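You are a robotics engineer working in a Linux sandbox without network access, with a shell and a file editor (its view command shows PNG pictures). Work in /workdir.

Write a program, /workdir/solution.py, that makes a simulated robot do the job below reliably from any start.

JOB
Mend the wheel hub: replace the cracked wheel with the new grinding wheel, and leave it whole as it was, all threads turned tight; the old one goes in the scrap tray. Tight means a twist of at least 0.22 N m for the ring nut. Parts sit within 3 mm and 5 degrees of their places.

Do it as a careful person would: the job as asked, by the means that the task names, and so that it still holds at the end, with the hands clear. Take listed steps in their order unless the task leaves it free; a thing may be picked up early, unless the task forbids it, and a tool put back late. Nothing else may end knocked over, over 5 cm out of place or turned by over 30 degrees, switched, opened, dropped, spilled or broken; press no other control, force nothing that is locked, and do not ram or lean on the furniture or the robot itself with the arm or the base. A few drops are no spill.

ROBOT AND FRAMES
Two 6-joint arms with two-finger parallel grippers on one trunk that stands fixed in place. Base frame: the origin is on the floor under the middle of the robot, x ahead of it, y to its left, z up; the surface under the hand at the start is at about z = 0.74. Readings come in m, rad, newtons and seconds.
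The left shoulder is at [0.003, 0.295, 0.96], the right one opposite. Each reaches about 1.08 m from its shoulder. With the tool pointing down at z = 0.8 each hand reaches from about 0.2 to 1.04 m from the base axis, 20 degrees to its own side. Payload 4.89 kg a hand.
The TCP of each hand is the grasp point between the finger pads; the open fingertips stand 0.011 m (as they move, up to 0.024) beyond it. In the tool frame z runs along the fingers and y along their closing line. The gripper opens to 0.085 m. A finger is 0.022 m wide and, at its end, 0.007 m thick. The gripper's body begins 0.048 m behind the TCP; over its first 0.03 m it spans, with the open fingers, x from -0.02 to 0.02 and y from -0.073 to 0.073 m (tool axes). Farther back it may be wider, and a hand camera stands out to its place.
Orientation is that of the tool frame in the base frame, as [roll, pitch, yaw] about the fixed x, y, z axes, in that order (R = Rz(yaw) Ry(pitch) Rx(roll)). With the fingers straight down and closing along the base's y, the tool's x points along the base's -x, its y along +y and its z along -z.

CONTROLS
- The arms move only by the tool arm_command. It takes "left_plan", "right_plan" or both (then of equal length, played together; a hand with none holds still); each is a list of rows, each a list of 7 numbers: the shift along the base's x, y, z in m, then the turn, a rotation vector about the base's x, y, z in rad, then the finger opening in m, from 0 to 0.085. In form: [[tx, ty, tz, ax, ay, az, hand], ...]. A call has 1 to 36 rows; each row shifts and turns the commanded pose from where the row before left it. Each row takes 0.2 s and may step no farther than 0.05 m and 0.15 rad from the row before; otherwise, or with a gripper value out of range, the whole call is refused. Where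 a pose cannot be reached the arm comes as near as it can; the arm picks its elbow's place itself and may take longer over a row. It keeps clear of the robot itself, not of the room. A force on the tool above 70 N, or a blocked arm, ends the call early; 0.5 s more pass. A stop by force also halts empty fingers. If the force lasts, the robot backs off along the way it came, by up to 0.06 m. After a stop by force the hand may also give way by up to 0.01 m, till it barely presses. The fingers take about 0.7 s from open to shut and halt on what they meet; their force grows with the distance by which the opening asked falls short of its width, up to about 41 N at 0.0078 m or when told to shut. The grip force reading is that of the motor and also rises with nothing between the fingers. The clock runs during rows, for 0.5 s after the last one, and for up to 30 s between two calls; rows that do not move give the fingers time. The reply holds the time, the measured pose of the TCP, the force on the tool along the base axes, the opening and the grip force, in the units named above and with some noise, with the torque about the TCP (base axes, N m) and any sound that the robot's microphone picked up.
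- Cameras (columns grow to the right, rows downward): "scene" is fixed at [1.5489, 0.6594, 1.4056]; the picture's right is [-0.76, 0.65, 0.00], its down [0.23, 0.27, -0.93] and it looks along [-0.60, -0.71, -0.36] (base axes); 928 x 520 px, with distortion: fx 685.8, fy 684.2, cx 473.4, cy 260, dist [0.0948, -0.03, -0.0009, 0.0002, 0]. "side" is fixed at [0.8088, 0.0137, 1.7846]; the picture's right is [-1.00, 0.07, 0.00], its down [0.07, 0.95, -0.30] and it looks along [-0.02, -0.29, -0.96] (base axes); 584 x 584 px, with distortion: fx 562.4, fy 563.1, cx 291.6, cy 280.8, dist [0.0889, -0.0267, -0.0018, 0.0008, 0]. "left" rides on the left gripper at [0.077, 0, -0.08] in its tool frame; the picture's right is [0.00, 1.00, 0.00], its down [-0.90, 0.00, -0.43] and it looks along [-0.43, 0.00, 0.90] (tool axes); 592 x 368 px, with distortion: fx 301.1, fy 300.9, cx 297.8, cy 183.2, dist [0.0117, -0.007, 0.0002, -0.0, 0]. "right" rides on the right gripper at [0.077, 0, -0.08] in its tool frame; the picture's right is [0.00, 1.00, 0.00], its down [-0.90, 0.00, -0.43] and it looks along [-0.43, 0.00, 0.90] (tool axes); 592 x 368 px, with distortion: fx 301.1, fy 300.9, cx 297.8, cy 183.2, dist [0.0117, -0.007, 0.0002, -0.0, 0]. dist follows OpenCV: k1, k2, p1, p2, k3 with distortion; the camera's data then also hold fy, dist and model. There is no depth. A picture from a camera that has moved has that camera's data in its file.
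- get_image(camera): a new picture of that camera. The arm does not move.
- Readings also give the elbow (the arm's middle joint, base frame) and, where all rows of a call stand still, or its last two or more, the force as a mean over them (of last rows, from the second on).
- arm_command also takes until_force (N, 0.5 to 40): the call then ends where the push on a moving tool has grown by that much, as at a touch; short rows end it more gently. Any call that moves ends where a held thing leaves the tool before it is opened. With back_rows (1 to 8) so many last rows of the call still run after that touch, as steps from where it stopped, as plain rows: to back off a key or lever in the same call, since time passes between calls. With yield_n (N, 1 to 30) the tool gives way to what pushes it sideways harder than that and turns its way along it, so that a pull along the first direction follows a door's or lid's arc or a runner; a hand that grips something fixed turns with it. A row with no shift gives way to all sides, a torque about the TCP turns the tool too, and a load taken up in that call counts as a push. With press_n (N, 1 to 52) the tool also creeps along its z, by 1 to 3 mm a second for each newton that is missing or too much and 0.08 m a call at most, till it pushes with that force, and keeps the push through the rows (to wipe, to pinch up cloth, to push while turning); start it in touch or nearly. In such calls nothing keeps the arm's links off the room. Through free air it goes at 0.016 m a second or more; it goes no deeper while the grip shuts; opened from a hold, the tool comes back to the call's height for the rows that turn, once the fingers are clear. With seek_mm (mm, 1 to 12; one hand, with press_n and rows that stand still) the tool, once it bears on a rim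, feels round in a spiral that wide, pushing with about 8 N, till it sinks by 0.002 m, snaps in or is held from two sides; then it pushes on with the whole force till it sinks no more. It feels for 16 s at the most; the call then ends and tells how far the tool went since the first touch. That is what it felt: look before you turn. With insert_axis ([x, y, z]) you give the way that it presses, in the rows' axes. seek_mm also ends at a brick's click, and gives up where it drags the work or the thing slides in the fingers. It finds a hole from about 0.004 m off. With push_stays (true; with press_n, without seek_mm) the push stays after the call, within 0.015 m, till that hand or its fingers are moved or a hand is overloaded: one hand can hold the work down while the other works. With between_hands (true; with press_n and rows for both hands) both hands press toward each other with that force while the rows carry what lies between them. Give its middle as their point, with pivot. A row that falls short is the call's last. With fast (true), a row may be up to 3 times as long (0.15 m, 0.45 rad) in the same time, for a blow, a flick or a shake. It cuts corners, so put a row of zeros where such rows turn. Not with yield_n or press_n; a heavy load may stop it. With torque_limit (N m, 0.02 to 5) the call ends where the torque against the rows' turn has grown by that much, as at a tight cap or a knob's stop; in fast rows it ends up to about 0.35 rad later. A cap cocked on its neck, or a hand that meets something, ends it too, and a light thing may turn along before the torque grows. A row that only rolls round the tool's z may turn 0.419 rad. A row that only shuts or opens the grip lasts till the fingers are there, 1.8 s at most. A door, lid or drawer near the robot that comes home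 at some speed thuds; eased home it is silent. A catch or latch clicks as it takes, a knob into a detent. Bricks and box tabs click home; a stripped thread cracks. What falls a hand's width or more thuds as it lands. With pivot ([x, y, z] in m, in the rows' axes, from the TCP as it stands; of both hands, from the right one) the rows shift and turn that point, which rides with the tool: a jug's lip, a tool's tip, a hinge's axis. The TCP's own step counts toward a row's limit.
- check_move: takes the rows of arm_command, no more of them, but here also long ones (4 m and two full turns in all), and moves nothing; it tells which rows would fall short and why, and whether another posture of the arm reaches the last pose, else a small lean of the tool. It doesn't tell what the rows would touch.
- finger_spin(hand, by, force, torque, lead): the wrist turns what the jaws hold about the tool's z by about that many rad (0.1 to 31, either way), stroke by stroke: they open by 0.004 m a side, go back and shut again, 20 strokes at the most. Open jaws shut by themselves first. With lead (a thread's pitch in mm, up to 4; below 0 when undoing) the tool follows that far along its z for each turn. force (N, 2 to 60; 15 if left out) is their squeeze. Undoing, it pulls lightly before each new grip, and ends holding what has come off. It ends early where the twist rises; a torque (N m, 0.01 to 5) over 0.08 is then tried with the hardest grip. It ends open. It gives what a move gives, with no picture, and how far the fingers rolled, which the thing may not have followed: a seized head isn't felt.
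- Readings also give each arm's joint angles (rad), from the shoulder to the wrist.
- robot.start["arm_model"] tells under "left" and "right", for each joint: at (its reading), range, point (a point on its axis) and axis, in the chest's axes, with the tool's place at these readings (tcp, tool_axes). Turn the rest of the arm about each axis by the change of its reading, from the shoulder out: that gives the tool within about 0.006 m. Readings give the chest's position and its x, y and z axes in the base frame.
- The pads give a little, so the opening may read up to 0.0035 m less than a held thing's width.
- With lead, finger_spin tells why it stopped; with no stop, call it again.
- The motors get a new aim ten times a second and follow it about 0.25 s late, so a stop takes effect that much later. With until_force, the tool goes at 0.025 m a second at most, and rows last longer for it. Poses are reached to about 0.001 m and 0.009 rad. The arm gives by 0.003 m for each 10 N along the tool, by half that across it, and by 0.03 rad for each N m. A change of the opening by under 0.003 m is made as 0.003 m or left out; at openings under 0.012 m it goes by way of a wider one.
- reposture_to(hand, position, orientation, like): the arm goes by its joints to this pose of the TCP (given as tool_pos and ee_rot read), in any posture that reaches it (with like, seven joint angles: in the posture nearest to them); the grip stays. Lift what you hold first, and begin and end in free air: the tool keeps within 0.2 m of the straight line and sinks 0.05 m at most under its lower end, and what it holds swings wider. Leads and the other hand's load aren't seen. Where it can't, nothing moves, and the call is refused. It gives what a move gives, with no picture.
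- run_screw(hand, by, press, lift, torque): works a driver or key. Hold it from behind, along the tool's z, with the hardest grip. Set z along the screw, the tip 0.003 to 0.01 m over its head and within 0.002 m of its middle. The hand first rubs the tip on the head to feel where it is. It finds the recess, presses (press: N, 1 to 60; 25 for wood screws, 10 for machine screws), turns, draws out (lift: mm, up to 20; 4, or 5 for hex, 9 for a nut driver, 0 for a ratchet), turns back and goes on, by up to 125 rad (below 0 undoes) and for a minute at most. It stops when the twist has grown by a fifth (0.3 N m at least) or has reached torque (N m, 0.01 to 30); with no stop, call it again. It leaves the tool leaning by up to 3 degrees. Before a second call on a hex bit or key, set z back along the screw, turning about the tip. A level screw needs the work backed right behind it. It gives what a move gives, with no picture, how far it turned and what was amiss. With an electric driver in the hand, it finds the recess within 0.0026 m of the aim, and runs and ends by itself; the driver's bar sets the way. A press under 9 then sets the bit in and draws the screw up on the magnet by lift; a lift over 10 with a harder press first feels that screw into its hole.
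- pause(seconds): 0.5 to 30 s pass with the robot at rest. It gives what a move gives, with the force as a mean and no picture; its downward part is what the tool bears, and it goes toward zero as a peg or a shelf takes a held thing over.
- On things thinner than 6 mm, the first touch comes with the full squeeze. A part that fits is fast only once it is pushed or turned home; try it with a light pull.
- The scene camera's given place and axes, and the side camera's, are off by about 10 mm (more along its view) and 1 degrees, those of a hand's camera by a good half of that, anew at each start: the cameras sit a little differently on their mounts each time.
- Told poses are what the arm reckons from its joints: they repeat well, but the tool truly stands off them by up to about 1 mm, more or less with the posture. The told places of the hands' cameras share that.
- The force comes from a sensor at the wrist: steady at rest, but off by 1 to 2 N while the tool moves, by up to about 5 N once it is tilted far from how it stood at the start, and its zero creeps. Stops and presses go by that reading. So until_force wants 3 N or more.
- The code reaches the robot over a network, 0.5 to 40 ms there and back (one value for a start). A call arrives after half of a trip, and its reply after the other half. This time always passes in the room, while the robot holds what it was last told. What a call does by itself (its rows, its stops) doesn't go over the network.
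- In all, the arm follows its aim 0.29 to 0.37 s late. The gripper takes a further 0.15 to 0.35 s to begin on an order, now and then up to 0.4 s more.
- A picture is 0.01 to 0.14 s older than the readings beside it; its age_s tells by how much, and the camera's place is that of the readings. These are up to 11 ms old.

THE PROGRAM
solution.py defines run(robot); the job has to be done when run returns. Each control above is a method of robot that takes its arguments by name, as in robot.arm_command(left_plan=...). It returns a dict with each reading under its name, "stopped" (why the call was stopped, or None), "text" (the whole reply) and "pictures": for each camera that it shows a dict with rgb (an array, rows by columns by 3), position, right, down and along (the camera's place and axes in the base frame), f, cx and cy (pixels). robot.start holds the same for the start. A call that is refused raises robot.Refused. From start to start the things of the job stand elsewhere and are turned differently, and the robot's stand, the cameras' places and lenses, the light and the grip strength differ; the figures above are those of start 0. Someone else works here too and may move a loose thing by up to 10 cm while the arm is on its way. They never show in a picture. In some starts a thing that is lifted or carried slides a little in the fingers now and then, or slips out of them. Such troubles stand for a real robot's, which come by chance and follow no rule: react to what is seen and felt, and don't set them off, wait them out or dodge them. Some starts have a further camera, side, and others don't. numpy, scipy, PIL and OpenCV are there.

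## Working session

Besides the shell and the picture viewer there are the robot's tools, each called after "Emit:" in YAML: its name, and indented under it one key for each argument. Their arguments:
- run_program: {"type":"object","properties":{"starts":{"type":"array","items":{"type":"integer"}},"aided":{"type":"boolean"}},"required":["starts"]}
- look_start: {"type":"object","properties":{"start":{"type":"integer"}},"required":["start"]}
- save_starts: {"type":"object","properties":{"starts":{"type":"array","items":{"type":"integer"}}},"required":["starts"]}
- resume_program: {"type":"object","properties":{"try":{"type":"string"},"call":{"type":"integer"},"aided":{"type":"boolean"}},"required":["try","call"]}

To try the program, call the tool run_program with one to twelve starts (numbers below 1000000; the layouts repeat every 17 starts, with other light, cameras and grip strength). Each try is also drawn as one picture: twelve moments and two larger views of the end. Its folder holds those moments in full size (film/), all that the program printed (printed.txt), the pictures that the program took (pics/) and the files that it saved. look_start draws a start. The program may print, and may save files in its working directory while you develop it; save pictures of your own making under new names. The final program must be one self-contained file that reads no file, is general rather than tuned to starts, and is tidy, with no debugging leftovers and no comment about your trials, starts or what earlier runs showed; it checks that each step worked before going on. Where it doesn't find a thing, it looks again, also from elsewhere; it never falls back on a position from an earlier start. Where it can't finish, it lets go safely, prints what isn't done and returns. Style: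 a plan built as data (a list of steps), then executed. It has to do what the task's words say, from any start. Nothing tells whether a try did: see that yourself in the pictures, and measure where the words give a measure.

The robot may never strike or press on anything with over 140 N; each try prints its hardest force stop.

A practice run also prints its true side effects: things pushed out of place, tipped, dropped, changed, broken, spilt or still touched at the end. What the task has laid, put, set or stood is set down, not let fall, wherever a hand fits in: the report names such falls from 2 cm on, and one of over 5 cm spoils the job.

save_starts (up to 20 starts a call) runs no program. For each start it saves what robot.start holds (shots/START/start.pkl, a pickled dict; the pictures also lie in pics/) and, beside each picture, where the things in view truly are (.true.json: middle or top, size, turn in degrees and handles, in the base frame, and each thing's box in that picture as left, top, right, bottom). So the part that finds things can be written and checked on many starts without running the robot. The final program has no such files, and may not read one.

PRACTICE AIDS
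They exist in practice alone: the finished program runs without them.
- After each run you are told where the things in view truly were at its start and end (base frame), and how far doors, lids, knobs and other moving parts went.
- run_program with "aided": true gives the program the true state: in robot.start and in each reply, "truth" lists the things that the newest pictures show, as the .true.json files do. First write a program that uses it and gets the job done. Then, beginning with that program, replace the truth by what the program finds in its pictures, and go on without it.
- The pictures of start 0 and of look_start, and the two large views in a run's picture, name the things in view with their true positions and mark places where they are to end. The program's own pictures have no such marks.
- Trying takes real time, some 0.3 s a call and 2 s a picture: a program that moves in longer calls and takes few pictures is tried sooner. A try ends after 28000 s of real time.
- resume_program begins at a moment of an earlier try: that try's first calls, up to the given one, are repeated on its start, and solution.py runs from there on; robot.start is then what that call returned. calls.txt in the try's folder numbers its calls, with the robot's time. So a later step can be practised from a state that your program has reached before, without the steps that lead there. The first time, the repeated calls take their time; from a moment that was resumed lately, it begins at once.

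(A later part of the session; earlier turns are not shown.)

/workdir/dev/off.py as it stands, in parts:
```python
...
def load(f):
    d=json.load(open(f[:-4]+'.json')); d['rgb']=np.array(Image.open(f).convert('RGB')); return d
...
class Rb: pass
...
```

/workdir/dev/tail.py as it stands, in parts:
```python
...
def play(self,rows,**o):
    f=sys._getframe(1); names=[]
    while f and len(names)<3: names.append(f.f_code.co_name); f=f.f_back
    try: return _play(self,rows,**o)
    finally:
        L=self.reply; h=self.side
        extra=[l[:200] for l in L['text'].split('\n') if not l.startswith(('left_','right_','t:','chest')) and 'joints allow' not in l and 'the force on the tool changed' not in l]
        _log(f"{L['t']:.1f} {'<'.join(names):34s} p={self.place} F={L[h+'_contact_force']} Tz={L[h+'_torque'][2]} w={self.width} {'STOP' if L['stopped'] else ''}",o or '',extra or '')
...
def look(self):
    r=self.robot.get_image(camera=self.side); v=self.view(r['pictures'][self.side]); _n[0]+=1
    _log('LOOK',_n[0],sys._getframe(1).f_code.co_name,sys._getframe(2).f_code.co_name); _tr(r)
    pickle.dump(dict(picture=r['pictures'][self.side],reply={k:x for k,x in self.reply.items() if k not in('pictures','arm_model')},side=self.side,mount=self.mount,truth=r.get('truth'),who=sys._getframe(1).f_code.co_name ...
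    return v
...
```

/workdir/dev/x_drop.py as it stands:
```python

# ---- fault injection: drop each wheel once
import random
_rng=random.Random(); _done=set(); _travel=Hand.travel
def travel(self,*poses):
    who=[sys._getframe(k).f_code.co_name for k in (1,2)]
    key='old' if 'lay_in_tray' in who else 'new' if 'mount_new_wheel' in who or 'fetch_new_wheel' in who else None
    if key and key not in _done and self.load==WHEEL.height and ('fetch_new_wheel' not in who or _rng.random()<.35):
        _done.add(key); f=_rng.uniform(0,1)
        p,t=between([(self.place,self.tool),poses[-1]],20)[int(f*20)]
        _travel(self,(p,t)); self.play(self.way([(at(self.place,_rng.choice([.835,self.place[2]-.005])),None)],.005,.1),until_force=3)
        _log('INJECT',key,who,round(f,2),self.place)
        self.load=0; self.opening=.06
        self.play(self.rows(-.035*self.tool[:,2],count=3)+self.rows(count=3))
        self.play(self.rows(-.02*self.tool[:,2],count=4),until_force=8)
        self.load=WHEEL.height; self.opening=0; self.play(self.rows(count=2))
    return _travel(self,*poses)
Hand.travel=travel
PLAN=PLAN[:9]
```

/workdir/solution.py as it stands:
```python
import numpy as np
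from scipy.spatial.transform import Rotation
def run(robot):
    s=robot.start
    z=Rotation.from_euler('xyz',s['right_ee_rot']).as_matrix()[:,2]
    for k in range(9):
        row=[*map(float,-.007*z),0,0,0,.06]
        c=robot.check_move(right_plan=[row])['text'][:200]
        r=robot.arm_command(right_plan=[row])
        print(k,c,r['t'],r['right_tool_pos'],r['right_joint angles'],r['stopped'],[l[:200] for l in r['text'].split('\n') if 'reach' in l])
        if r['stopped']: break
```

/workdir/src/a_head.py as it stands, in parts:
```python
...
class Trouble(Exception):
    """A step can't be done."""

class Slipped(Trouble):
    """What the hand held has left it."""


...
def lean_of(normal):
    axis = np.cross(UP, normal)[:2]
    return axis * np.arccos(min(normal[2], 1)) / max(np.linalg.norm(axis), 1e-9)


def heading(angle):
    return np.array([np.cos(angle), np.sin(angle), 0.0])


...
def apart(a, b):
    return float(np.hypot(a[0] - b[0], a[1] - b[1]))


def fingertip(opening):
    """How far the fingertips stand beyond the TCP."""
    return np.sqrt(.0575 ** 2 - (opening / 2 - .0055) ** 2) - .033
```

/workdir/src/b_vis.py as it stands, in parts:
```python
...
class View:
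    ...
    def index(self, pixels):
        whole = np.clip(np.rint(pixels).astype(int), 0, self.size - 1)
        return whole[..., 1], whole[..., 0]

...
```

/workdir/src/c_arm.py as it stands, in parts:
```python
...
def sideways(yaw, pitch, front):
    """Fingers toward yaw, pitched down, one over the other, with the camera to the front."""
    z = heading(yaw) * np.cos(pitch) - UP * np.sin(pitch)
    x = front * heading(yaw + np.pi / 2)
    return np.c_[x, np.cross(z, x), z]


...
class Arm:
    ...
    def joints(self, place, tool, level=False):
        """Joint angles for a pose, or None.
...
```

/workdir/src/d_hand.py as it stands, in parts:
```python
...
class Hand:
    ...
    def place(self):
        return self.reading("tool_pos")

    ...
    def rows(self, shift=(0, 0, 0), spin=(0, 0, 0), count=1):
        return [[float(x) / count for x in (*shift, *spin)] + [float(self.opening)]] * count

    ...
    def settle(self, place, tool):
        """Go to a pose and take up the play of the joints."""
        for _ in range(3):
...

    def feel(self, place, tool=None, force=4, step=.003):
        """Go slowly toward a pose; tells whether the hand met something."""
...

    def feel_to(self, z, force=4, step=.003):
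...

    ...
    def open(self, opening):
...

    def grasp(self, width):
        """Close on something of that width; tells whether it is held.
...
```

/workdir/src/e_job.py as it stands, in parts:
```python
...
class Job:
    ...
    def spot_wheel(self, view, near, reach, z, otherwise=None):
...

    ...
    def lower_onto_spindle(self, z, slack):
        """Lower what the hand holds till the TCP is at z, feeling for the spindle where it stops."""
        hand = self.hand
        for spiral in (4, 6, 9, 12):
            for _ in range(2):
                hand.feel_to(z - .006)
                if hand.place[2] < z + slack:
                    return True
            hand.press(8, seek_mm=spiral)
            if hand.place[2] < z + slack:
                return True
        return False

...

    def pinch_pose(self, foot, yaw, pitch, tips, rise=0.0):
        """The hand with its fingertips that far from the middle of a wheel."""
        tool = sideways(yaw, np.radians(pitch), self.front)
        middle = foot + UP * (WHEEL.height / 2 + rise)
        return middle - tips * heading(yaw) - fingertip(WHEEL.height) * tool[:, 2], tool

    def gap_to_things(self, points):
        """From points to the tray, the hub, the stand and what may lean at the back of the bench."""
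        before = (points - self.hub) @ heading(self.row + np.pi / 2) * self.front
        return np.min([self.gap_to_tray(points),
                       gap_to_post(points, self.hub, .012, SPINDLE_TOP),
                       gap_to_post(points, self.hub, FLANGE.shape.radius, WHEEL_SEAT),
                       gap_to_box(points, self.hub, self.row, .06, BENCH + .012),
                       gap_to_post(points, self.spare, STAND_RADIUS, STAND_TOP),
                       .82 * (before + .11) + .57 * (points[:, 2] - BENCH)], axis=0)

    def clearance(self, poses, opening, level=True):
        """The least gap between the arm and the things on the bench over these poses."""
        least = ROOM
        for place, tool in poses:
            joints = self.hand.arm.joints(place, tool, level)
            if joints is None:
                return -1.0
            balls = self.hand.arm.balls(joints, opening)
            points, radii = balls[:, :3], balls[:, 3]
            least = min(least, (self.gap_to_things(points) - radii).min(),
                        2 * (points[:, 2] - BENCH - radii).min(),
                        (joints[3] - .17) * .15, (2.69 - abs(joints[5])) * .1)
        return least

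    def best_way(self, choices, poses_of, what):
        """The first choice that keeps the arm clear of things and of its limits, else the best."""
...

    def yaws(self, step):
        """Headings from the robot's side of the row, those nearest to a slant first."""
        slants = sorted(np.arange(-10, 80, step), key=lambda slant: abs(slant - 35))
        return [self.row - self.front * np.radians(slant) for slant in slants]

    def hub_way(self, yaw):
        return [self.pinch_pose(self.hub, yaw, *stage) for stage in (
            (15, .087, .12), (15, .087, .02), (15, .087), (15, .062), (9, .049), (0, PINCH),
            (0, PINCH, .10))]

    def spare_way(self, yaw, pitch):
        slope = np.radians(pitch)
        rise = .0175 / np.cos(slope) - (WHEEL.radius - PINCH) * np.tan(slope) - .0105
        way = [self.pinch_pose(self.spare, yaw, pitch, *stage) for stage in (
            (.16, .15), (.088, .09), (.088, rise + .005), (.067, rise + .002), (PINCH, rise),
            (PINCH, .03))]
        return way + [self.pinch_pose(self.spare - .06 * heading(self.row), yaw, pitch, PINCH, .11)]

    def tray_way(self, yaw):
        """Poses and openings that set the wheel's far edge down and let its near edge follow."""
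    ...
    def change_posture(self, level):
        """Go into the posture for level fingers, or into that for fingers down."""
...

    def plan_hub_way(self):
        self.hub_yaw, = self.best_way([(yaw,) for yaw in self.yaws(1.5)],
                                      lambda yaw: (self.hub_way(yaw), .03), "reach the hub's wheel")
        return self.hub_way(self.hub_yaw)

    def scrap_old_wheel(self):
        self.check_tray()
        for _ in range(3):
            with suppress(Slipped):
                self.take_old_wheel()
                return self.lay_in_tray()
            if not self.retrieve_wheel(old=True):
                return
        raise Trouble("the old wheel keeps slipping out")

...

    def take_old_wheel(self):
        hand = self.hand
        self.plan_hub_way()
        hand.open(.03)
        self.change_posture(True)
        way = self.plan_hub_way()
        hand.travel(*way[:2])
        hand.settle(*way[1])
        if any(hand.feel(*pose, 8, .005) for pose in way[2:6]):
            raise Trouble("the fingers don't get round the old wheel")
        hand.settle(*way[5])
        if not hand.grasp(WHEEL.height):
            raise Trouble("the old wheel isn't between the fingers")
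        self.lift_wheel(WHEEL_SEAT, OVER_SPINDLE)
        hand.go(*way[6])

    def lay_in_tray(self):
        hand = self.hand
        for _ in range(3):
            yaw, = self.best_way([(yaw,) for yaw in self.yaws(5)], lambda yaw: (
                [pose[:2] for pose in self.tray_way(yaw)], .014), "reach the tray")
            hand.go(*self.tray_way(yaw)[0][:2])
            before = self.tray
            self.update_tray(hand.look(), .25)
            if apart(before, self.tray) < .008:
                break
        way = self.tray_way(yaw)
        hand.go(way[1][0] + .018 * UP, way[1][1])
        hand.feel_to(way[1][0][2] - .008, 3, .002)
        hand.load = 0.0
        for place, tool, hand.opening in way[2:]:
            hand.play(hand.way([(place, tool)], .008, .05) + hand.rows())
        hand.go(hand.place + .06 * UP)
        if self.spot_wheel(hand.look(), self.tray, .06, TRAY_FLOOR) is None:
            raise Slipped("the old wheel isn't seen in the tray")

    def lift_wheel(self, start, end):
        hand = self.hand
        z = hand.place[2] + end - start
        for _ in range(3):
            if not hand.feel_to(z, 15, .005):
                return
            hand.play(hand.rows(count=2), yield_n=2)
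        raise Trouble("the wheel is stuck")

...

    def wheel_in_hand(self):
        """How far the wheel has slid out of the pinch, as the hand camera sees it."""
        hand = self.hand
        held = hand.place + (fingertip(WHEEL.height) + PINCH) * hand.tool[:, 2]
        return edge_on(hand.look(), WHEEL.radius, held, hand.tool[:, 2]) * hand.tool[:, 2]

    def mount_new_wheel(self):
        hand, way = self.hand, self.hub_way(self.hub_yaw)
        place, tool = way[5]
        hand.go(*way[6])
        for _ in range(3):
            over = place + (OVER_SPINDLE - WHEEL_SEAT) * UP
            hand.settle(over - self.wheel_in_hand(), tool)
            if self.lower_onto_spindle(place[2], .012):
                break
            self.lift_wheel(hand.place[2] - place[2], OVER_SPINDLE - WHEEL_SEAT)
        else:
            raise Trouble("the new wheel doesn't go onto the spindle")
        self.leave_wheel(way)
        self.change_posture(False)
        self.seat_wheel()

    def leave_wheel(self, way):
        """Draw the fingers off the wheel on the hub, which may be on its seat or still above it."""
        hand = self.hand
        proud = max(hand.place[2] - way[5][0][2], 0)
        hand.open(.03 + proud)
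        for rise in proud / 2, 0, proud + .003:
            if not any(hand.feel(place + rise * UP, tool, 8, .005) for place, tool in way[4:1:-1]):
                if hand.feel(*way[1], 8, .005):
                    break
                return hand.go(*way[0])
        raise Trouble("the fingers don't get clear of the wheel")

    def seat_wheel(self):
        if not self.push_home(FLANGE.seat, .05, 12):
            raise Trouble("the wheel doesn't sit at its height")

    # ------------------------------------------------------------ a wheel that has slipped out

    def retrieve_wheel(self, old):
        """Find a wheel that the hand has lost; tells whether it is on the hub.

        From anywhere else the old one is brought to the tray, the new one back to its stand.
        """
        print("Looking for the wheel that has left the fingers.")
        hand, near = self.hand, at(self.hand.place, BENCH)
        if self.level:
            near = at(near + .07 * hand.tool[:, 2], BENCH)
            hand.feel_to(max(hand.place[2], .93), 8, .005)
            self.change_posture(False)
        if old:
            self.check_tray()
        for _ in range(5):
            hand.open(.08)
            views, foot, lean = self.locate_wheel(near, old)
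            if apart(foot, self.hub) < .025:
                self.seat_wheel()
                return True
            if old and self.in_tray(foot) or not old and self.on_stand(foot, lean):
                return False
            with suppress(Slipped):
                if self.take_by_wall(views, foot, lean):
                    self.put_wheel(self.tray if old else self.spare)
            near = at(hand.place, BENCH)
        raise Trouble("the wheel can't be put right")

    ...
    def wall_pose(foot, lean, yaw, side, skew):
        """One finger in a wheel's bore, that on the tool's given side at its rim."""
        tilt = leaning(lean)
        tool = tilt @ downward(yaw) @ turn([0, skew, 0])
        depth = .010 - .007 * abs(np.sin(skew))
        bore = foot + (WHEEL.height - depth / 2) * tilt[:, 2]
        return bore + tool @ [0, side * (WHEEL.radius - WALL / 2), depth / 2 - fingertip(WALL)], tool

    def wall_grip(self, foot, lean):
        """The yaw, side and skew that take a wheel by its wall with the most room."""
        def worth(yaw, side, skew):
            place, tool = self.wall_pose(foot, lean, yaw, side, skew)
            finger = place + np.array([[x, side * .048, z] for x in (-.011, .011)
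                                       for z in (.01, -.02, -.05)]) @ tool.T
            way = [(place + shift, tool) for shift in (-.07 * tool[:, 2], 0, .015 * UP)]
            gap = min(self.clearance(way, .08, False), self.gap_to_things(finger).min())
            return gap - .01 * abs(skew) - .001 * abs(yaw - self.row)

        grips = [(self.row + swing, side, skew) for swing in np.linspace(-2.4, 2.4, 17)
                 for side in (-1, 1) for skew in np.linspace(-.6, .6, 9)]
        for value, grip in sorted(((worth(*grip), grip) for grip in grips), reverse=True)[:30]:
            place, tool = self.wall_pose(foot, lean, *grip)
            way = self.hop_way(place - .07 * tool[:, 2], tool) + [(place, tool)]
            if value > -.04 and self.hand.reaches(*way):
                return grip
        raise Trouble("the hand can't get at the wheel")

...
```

```bash
cd /workdir; python3 - <<'E'
import sys; sys.path.insert(0,'dev'); from ed import *
cut(J,'    def pinch_pose(','    def gap_to_things','''    def pinch_pose(self, foot, yaw, pitch, tips, rise=0.0, aside=0.0):
        """The hand with its fingertips that far from the middle of a wheel."""
        tool = sideways(yaw, np.radians(pitch), self.front)
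        middle = foot + UP * (WHEEL.height / 2 + rise)
        return middle - tips * heading(yaw) + tool @ [aside, 0, -fingertip(WHEEL.height)], tool

''')
sub(J,'''(joints[3] - .17) * .15, (2.69 - abs(joints[5])) * .1)''','''(joints[3] - .17) * .15, (2.72 - opening - abs(joints[5])) * .1)''')
sub(J,'''            (.16, .15), (.088, .09), (.088, rise + .005), (.067, rise + .002), (PINCH, rise),
            (PINCH, .03))]''','''            (.16, .15), (.078, .09, .034), (.078, rise + .005, .034), (.062, rise + .002, .017),
            (PINCH, rise), (PINCH, .03))]''')
sub(J,'[pose[:2] for pose in self.tray_way(yaw)], .014), "reach the tray")','[pose[:2] for pose in self.tray_way(yaw)], .03), "reach the tray")')
sub(J,'''            for _ in range(2):
                hand.feel_to(z - .006)
''','''            for force in 4, 8:
                hand.feel_to(z - .006, force)
''')
sub(J,'''        depth = .010 - .007 * abs(np.sin(skew))
        bore = foot + (WHEEL.height - depth / 2) * tilt[:, 2]
        return bore + tool @ [0, side * (WHEEL.radius - WALL / 2), depth / 2 - fingertip(WALL)], tool''','''        depth = (.010 - .008 * abs(np.sin(skew))) / np.cos(skew)
        bore = foot + WHEEL.height * tilt[:, 2]
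        return bore + tool @ [0, side * (WHEEL.radius - WALL / 2), depth - fingertip(WALL)], tool''')
sub(J,'for side in (-1, 1) for skew in np.linspace(-.6, .6, 9)]','for side in (-1, 1) for skew in np.linspace(-.75, .75, 11)]')
sub(J,'''        proud = max(hand.place[2] - way[5][0][2], 0)
        hand.open(.03 + proud)''','''        proud = np.clip(hand.place[2] - way[5][0][2], 0, .008)
        hand.open(.03 + proud)''')
cut(J,'    def take_old_wheel(','    def lay_in_tray','''    def slide_in(self, way):
        """Feel along a way round a wheel's rim; tells whether it was free, and else backs out."""
        hand = self.hand
        hand.settle(*way[0])
        for count, pose in enumerate(way[1:]):
            if hand.feel(*pose, 8, .005):
                for back in way[count::-1]:
                    hand.feel(*back, 12, .005)
                return False
        return True

    def take_old_wheel(self):
        hand, barred = self.hand, []
        self.plan_hub_way(barred)
        hand.open(.03)
        self.change_posture(True)
        for _ in range(3):
            way = self.plan_hub_way(barred)
            hand.go(*way[0])
            if self.slide_in(way[1:6]):
                break
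            barred.append(self.hub_yaw)
        else:
            raise Trouble("the fingers don't get round the old wheel")
        hand.settle(*way[5])
        if not hand.grasp(WHEEL.height):
            raise Trouble("the old wheel isn't between the fingers")
        self.lift_wheel(OVER_SPINDLE - WHEEL_SEAT)
        hand.go(*way[6])

''')
cut(J,'    def plan_hub_way(','    def scrap_old_wheel','''    def plan_hub_way(self, barred):
        self.hub_yaw, = self.best_way([(yaw,) for yaw in self.yaws(1.5, barred)],
                                      lambda yaw: (self.hub_way(yaw), .03), "reach the hub's wheel")
        return self.hub_way(self.hub_yaw)

''')
cut(J,'    def yaws(','    def hub_way','''    def yaws(self, step, barred=()):
        """Headings from the robot's side of the row, those nearest to a slant first."""
        slants = sorted(np.arange(-10, 80, step), key=lambda slant: abs(slant - 35))
        yaws = [self.row - self.front * np.radians(slant) for slant in slants]
        return [yaw for yaw in yaws if all(abs(yaw - other) > .02 for other in barred)]

''')
cut(J,'    def lift_wheel(','    def wheel_in_hand','''    def lift_wheel(self, by):
        hand = self.hand
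        z = hand.place[2] + by
        for _ in range(3):
            if not hand.feel_to(z, 15, .005):
                return
            hand.play(hand.rows(count=2), yield_n=2)
        raise Trouble("the wheel is stuck")

    def face_new_wheel(self, barred):
        """Bring the level hand before the new wheel and measure it; gives the yaw and pitch."""
        hand = self.hand
        for _ in range(3):
            choice = self.best_way([(yaw, pitch) for pitch in (8, 10, 12) for yaw in self.yaws(2, barred)],
                                   lambda *choice: (self.spare_way(*choice), .035), "reach the new wheel")
            before, views = self.spare, []
            for stage in (0, 1):
                hand.go(*self.spare_way(*choice)[stage])
                views.append(hand.look())
                self.spare = self.spot_wheel(views[-1], self.spare, .13, STAND_TOP, self.spare)
                if apart(before, self.spare) > .008:
                    break
            else:
                self.spare, _, _, share = fit(views, WHEEL, self.spare, (.005, .005, 0))
                if share > .55:
                    return choice
        raise Lost("the new wheel isn't seen on its stand")

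    def fetch_new_wheel(self):
        hand, barred = self.hand, []
        hand.open(.035)
        self.change_posture(True)
        for _ in range(3):
            yaw, pitch = self.face_new_wheel(barred)
            way = self.spare_way(yaw, pitch)
            if self.slide_in(way[1:5]):
                break
            barred.append(yaw)
        else:
            raise Trouble("the fingers don't get round the new wheel")
        hand.open(.022)
        hand.opening = 0.0
        hand.play(hand.rows(.007 * UP, count=4) + hand.rows(count=3))
        if not hand.grasp(WHEEL.height):
            raise Trouble("the new wheel isn't between the fingers")
        self.lift_wheel(.022)
        hand.go(*way[6])

''')
sub(J,'self.lift_wheel(hand.place[2] - place[2], OVER_SPINDLE - WHEEL_SEAT)','self.lift_wheel(over[2] - hand.place[2])')
s=open(J).read().replace('Slipped','Lost'); open(J,'w').write(s)
s=open(D).read().replace('Slipped','Lost'); open(D,'w').write(s)
sub(H,'''class Slipped(Trouble):
    """What the hand held has left it."""''','''class Lost(Trouble):
    """A part has left the hand, or isn't where it should be."""''')
sub(J,'print("Looking for the wheel that has left the fingers.")','''print(f"The {'old' if old else 'new'} wheel isn't where it should be; looking for it.")''')
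sub(J,'"""Find a wheel that the hand has lost; tells whether it is on the hub.','"""Find a lost wheel; tells whether it is on the hub.')
sub(J,'# ------------------------------------------------------------ a wheel that has slipped out','# ------------------------------------------------------------ a lost wheel')
s=open('dev/x_drop.py').read()
i=s.index("        self.load=0; self.opening=.06"); j=s.index("        self.load=WHEEL.height; self.opening=0")
s=s[:i]+"""        self.load=0; d=0
        for d in (.05,.035,.02,.01,0):
            q=self.arm.joints(self.place-d*self.tool[:,2],self.tool,True)
            if q is not None and abs(q[5])<2.64: break
        self.opening=.045; self.play(self.rows(-d*self.tool[:,2],count=3)+self.rows(count=5))
        self.play(self.rows(.02*self.tool[:,0],count=4),until_force=8)
"""+s[j:]
open('dev/x_drop.py','w').write(s)
E
cd dev; python3 t5.py | cut -c1-170; python3 - <<'E'
from off import *
r=Rb(); r.start=pickle.load(open('/workdir/shots/1/start.pkl','rb')); j=Job(r); j.hub=np.array([.85,-.24,.81]); j.spare=np.array([1.09,-.23,.8]); j.tray=np.array([.6,-.24,.744]); j.row=.02; j.front=1; j.hand=j.hands[1]
j.hand.reaches=lambda *a: True
import re
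L=open('/workdir/runs/028_start1/log.txt').read().split('\n'); i=[k for k,l in enumerate(L) if 'WHEEL AT' in l][-1]; print([l[:100] for l in L[i-8:i] if 'fit' in l])
n=np.array([.066,.034,0]); n/=np.linalg.norm(n); n=n*np.sin(.75)+UP*np.cos(.75); foot=np.array([.916,-.206,.795])-.007*n
print(j.wall_grip(foot,lean_of(n)))
E
```

```text
0 right [ 0.85 -0.29] ['-40 () 10.2 j5=2.56', '-35 () 12.0 j5=2.46', '-26 (8,) 12.0 j5=2.27'] [12, 12, 12, 12, 12, 12] 0.7
1 right [ 0.85 -0.24] ['-38 () 8.5 j5=2.60', '-35 () 12.0 j5=2.54', '-22 (8,) 12.0 j5=2.23'] [10, 8, 12, 12, 9, 10] 1.0
2 right [ 0.8  -0.24] ['-36 () 8.2 j5=2.60', '-35 () 12.0 j5=2.58', '-30 (8,) 12.0 j5=2.45'] [10, 6, 12, 12, 9, 10] 0.9
3 left [0.806 0.255] ['-42 () 12.0 j5=1.75', '-35 () 12.0 j5=2.33', '-34 (8,) 12.0 j5=1.71'] [-1000, 12, 12, 12, 12, -1000] 0.4
6 right [ 0.8  -0.34] ['-41 () 11.9 j5=2.54', '-35 () 12.0 j5=2.40', '-34 (8,) 12.0 j5=2.41'] [12, 12, 12, 12, 12, 12] 0.8
10 right [ 0.85 -0.19] ['-35 () 6.6 j5=2.61', '-30 () 12.0 j5=2.53', '-18 (8,) 6.1 j5=2.20'] [10, 8, 12, 9, 8, 10] 1.6
12 right [ 0.8  -0.29] ['-40 () 9.9 j5=2.59', '-35 () 12.0 j5=2.50', '-34 (8,) 12.0 j5=2.48'] [11, 10, 12, 12, 10, 11] 0.9
14 left [0.771 0.29 ] ['-42 () 12.0 j5=1.68', '-35 () 12.0 j5=2.32', '-34 (8,) 12.0 j5=1.65'] [-1000, 12, 12, 12, 12, -1000] 0.4
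['   fit [array([ 0.912 , -0.208 ,  0.7894]), array([-0.2981,  0.6828]), array([0., 0., 0., 0., 0., 0.', '   fit [array([ 0.9296, -0.1968,  0.7864]), array([ 0.691 , -1.0423]), array([0., 0., 0., 0., 0., 0.', '   fit [array([ 0.5942, -0.2424,  0.7422]), array([ 0.0003, -0.01  ]), array([0., 0., 0., 0., 0., 0.', '   fit [array([ 0.578 , -0.2415,  0.7469]), array([0.1007, 1.3076]), array([0., 0., 0., 0., 0., 0.])', '   fit [array([ 0.912 , -0.208 ,  0.7894]), array([-0.2981,  0.6828]), array([0., 0., 0., 0., 0., 0.', '   fit [array([ 0.9272, -0.205 ,  0.7911]), array([-0.019 , -0.9824]), array([0., 0., 0., 0., 0., 0.', '   fit [array([ 0.5942, -0.2424,  0.7422]), array([ 0.0002, -0.0099]), array([0., 0., 0., 0., 0., 0.', '   fit [array([ 0.5759, -0.248 ,  0.7442]), array([-0.4242,  1.268 ]), array([0., 0., 0., 0., 0., 0.']
(np.float64(0.02), 1, np.float64(-0.75))
```

```bash
cd /workdir && cat dev/build.sh && dev/build.sh && wc -l solution.py src/*.py && cat src/a_head.py
```

```text
#!/bin/sh
cd /workdir; if [ "$1" = final ]; then cat src/[a-f]_*.py > solution.py; else cat src/[a-f]_*.py dev/tail.py $1 > solution.py; fi; python3 -m py_compile solution.py && wc -l solution.py
1734 solution.py
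  1734 solution.py
   116 src/a_head.py
   329 src/b_vis.py
   111 src/c_arm.py
   160 src/d_hand.py
   928 src/e_job.py
    30 src/f_run.py
  3408 total
"""Change the grinding wheel of the hub.

The cap, nut, washer and flange come off from above and wait on the bench.  The wheels are
wider than the gripper opens, so they are pinched at the rim with the fingers level.  Every
place is measured in the pictures, with the hand camera calibrated on the hub itself.
"""
from contextlib import suppress
from dataclasses import dataclass

import cv2
import numpy as np
from scipy.ndimage import map_coordinates
from scipy.optimize import least_squares
from scipy.signal import find_peaks
from scipy.spatial.transform import Rotation

BENCH = 0.74
UP = np.array([0.0, 0.0, 1.0])
PITCH = 0.002            # of the nut's thread
TWIST = 0.38             # N m that the nut is tightened to
TRAY_HALF, TRAY_FLOOR, TRAY_RIM = 0.105, BENCH + 0.004, BENCH + 0.025
STAND_TOP, STAND_RADIUS = BENCH + 0.060, 0.035
SPINDLE_TOP = BENCH + 0.137
MOUNT_PLAY = np.array([.005] * 3 + [.01] * 3)    # shift and turn that a hand camera may be off by


@dataclass(frozen=True)
class Shape:
    """A round thing; lengths in m, heights from its underside."""
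    solids: tuple        # (radius, bottom, top) of its cylinders
    rims: tuple          # (radius, height) of the circles that show as edges
    patches: tuple       # (colour, radius, height, share of that circle that must show it)
    bore: float = 0.0

    @property
    def radius(self):
        return self.solids[0][0]

    @property
    def height(self):
        return self.solids[-1][2]


@dataclass(frozen=True)
class Part:
    name: str
    shape: Shape
    seat: float          # height of its underside on the hub
    width: float         # where it is gripped
    tips: float          # height of the fingertips over its underside


LABEL = .0415            # radius of a wheel's blue label
WHEEL = Shape(((.075, 0, .014),), ((.075, .014), (.075, 0), (LABEL, .014), (.016, .014)),
              (("blue", .021, .014, .6), ("blue", .038, .014, .6), ("plain", .050, .014, .6),
               ("plain", .066, .014, .6)))
WHEEL_SEAT = BENCH + 0.070
FLANGE = Part("flange", Shape(((.0375, 0, .006), (.022, .006, .020)),
                              ((.0375, .006), (.0375, 0), (.022, .020), (.016, .020), (.016, 0)),
                              (("plain", .031, .006, .7), ("plain", .019, .020, .7)), .016),
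              BENCH + .084, .044, .009)
WASHER = Part("washer", Shape(((.0255, 0, .006),),
                              ((.0255, .0057), (.0255, .0003), (.0128, .0053), (.0128, .0007)),
                              (("gold", .019, .006, .7),), .0128), BENCH + .104, .052, .001)
NUT = Part("nut", Shape(((.0207, 0, .014),),
                        ((.0207, .014), (.0207, .0005), (.0125, .014), (.0125, .001)),
                        (("dark", .0165, .014, .7),), .0125), BENCH + .110, .041, .002)
CAP = Part("cap", Shape(((.0158, 0, .014), (.0142, .014, .016)),
                        ((.0142, .016), (.0158, .014), (.0158, .0003)),
                        (("red", .010, .016, .8),)), BENCH + .125, .032, .002)
HUB = Shape(((.075, 0, .014), (.0375, .014, .020), (.022, .020, .034), (.026, .034, .040),
             (.021, .040, .054), (.016, .055, .071)),
            ((.075, .014), (LABEL, .014), (.0375, .020), (.016, .070)),
            (("red", .008, .071, .8), ("blue", .040, .014, .2), ("plain", .052, .014, .6),
             ("plain", .066, .014, .6)))


class Trouble(Exception):
    """A step can't be done."""


class Lost(Trouble):
    """A part has left the hand, or isn't where it should be."""


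def turn(vector):
    return Rotation.from_rotvec(vector).as_matrix()


def leaning(lean):
    """The turn that tips an upright thing by these angles about x and y."""
    return turn([lean[0], lean[1], 0])


def lean_of(normal):
    axis = np.cross(UP, normal)[:2]
    return axis * np.arccos(min(normal[2], 1)) / max(np.linalg.norm(axis), 1e-9)


def heading(angle):
    return np.array([np.cos(angle), np.sin(angle), 0.0])


def at(point, z):
    return np.array([point[0], point[1], z])


def apart(a, b):
    return float(np.hypot(a[0] - b[0], a[1] - b[1]))


def fingertip(opening):
    """How far the fingertips stand beyond the TCP."""
    return np.sqrt(.0575 ** 2 - (opening / 2 - .0055) ** 2) - .033
```

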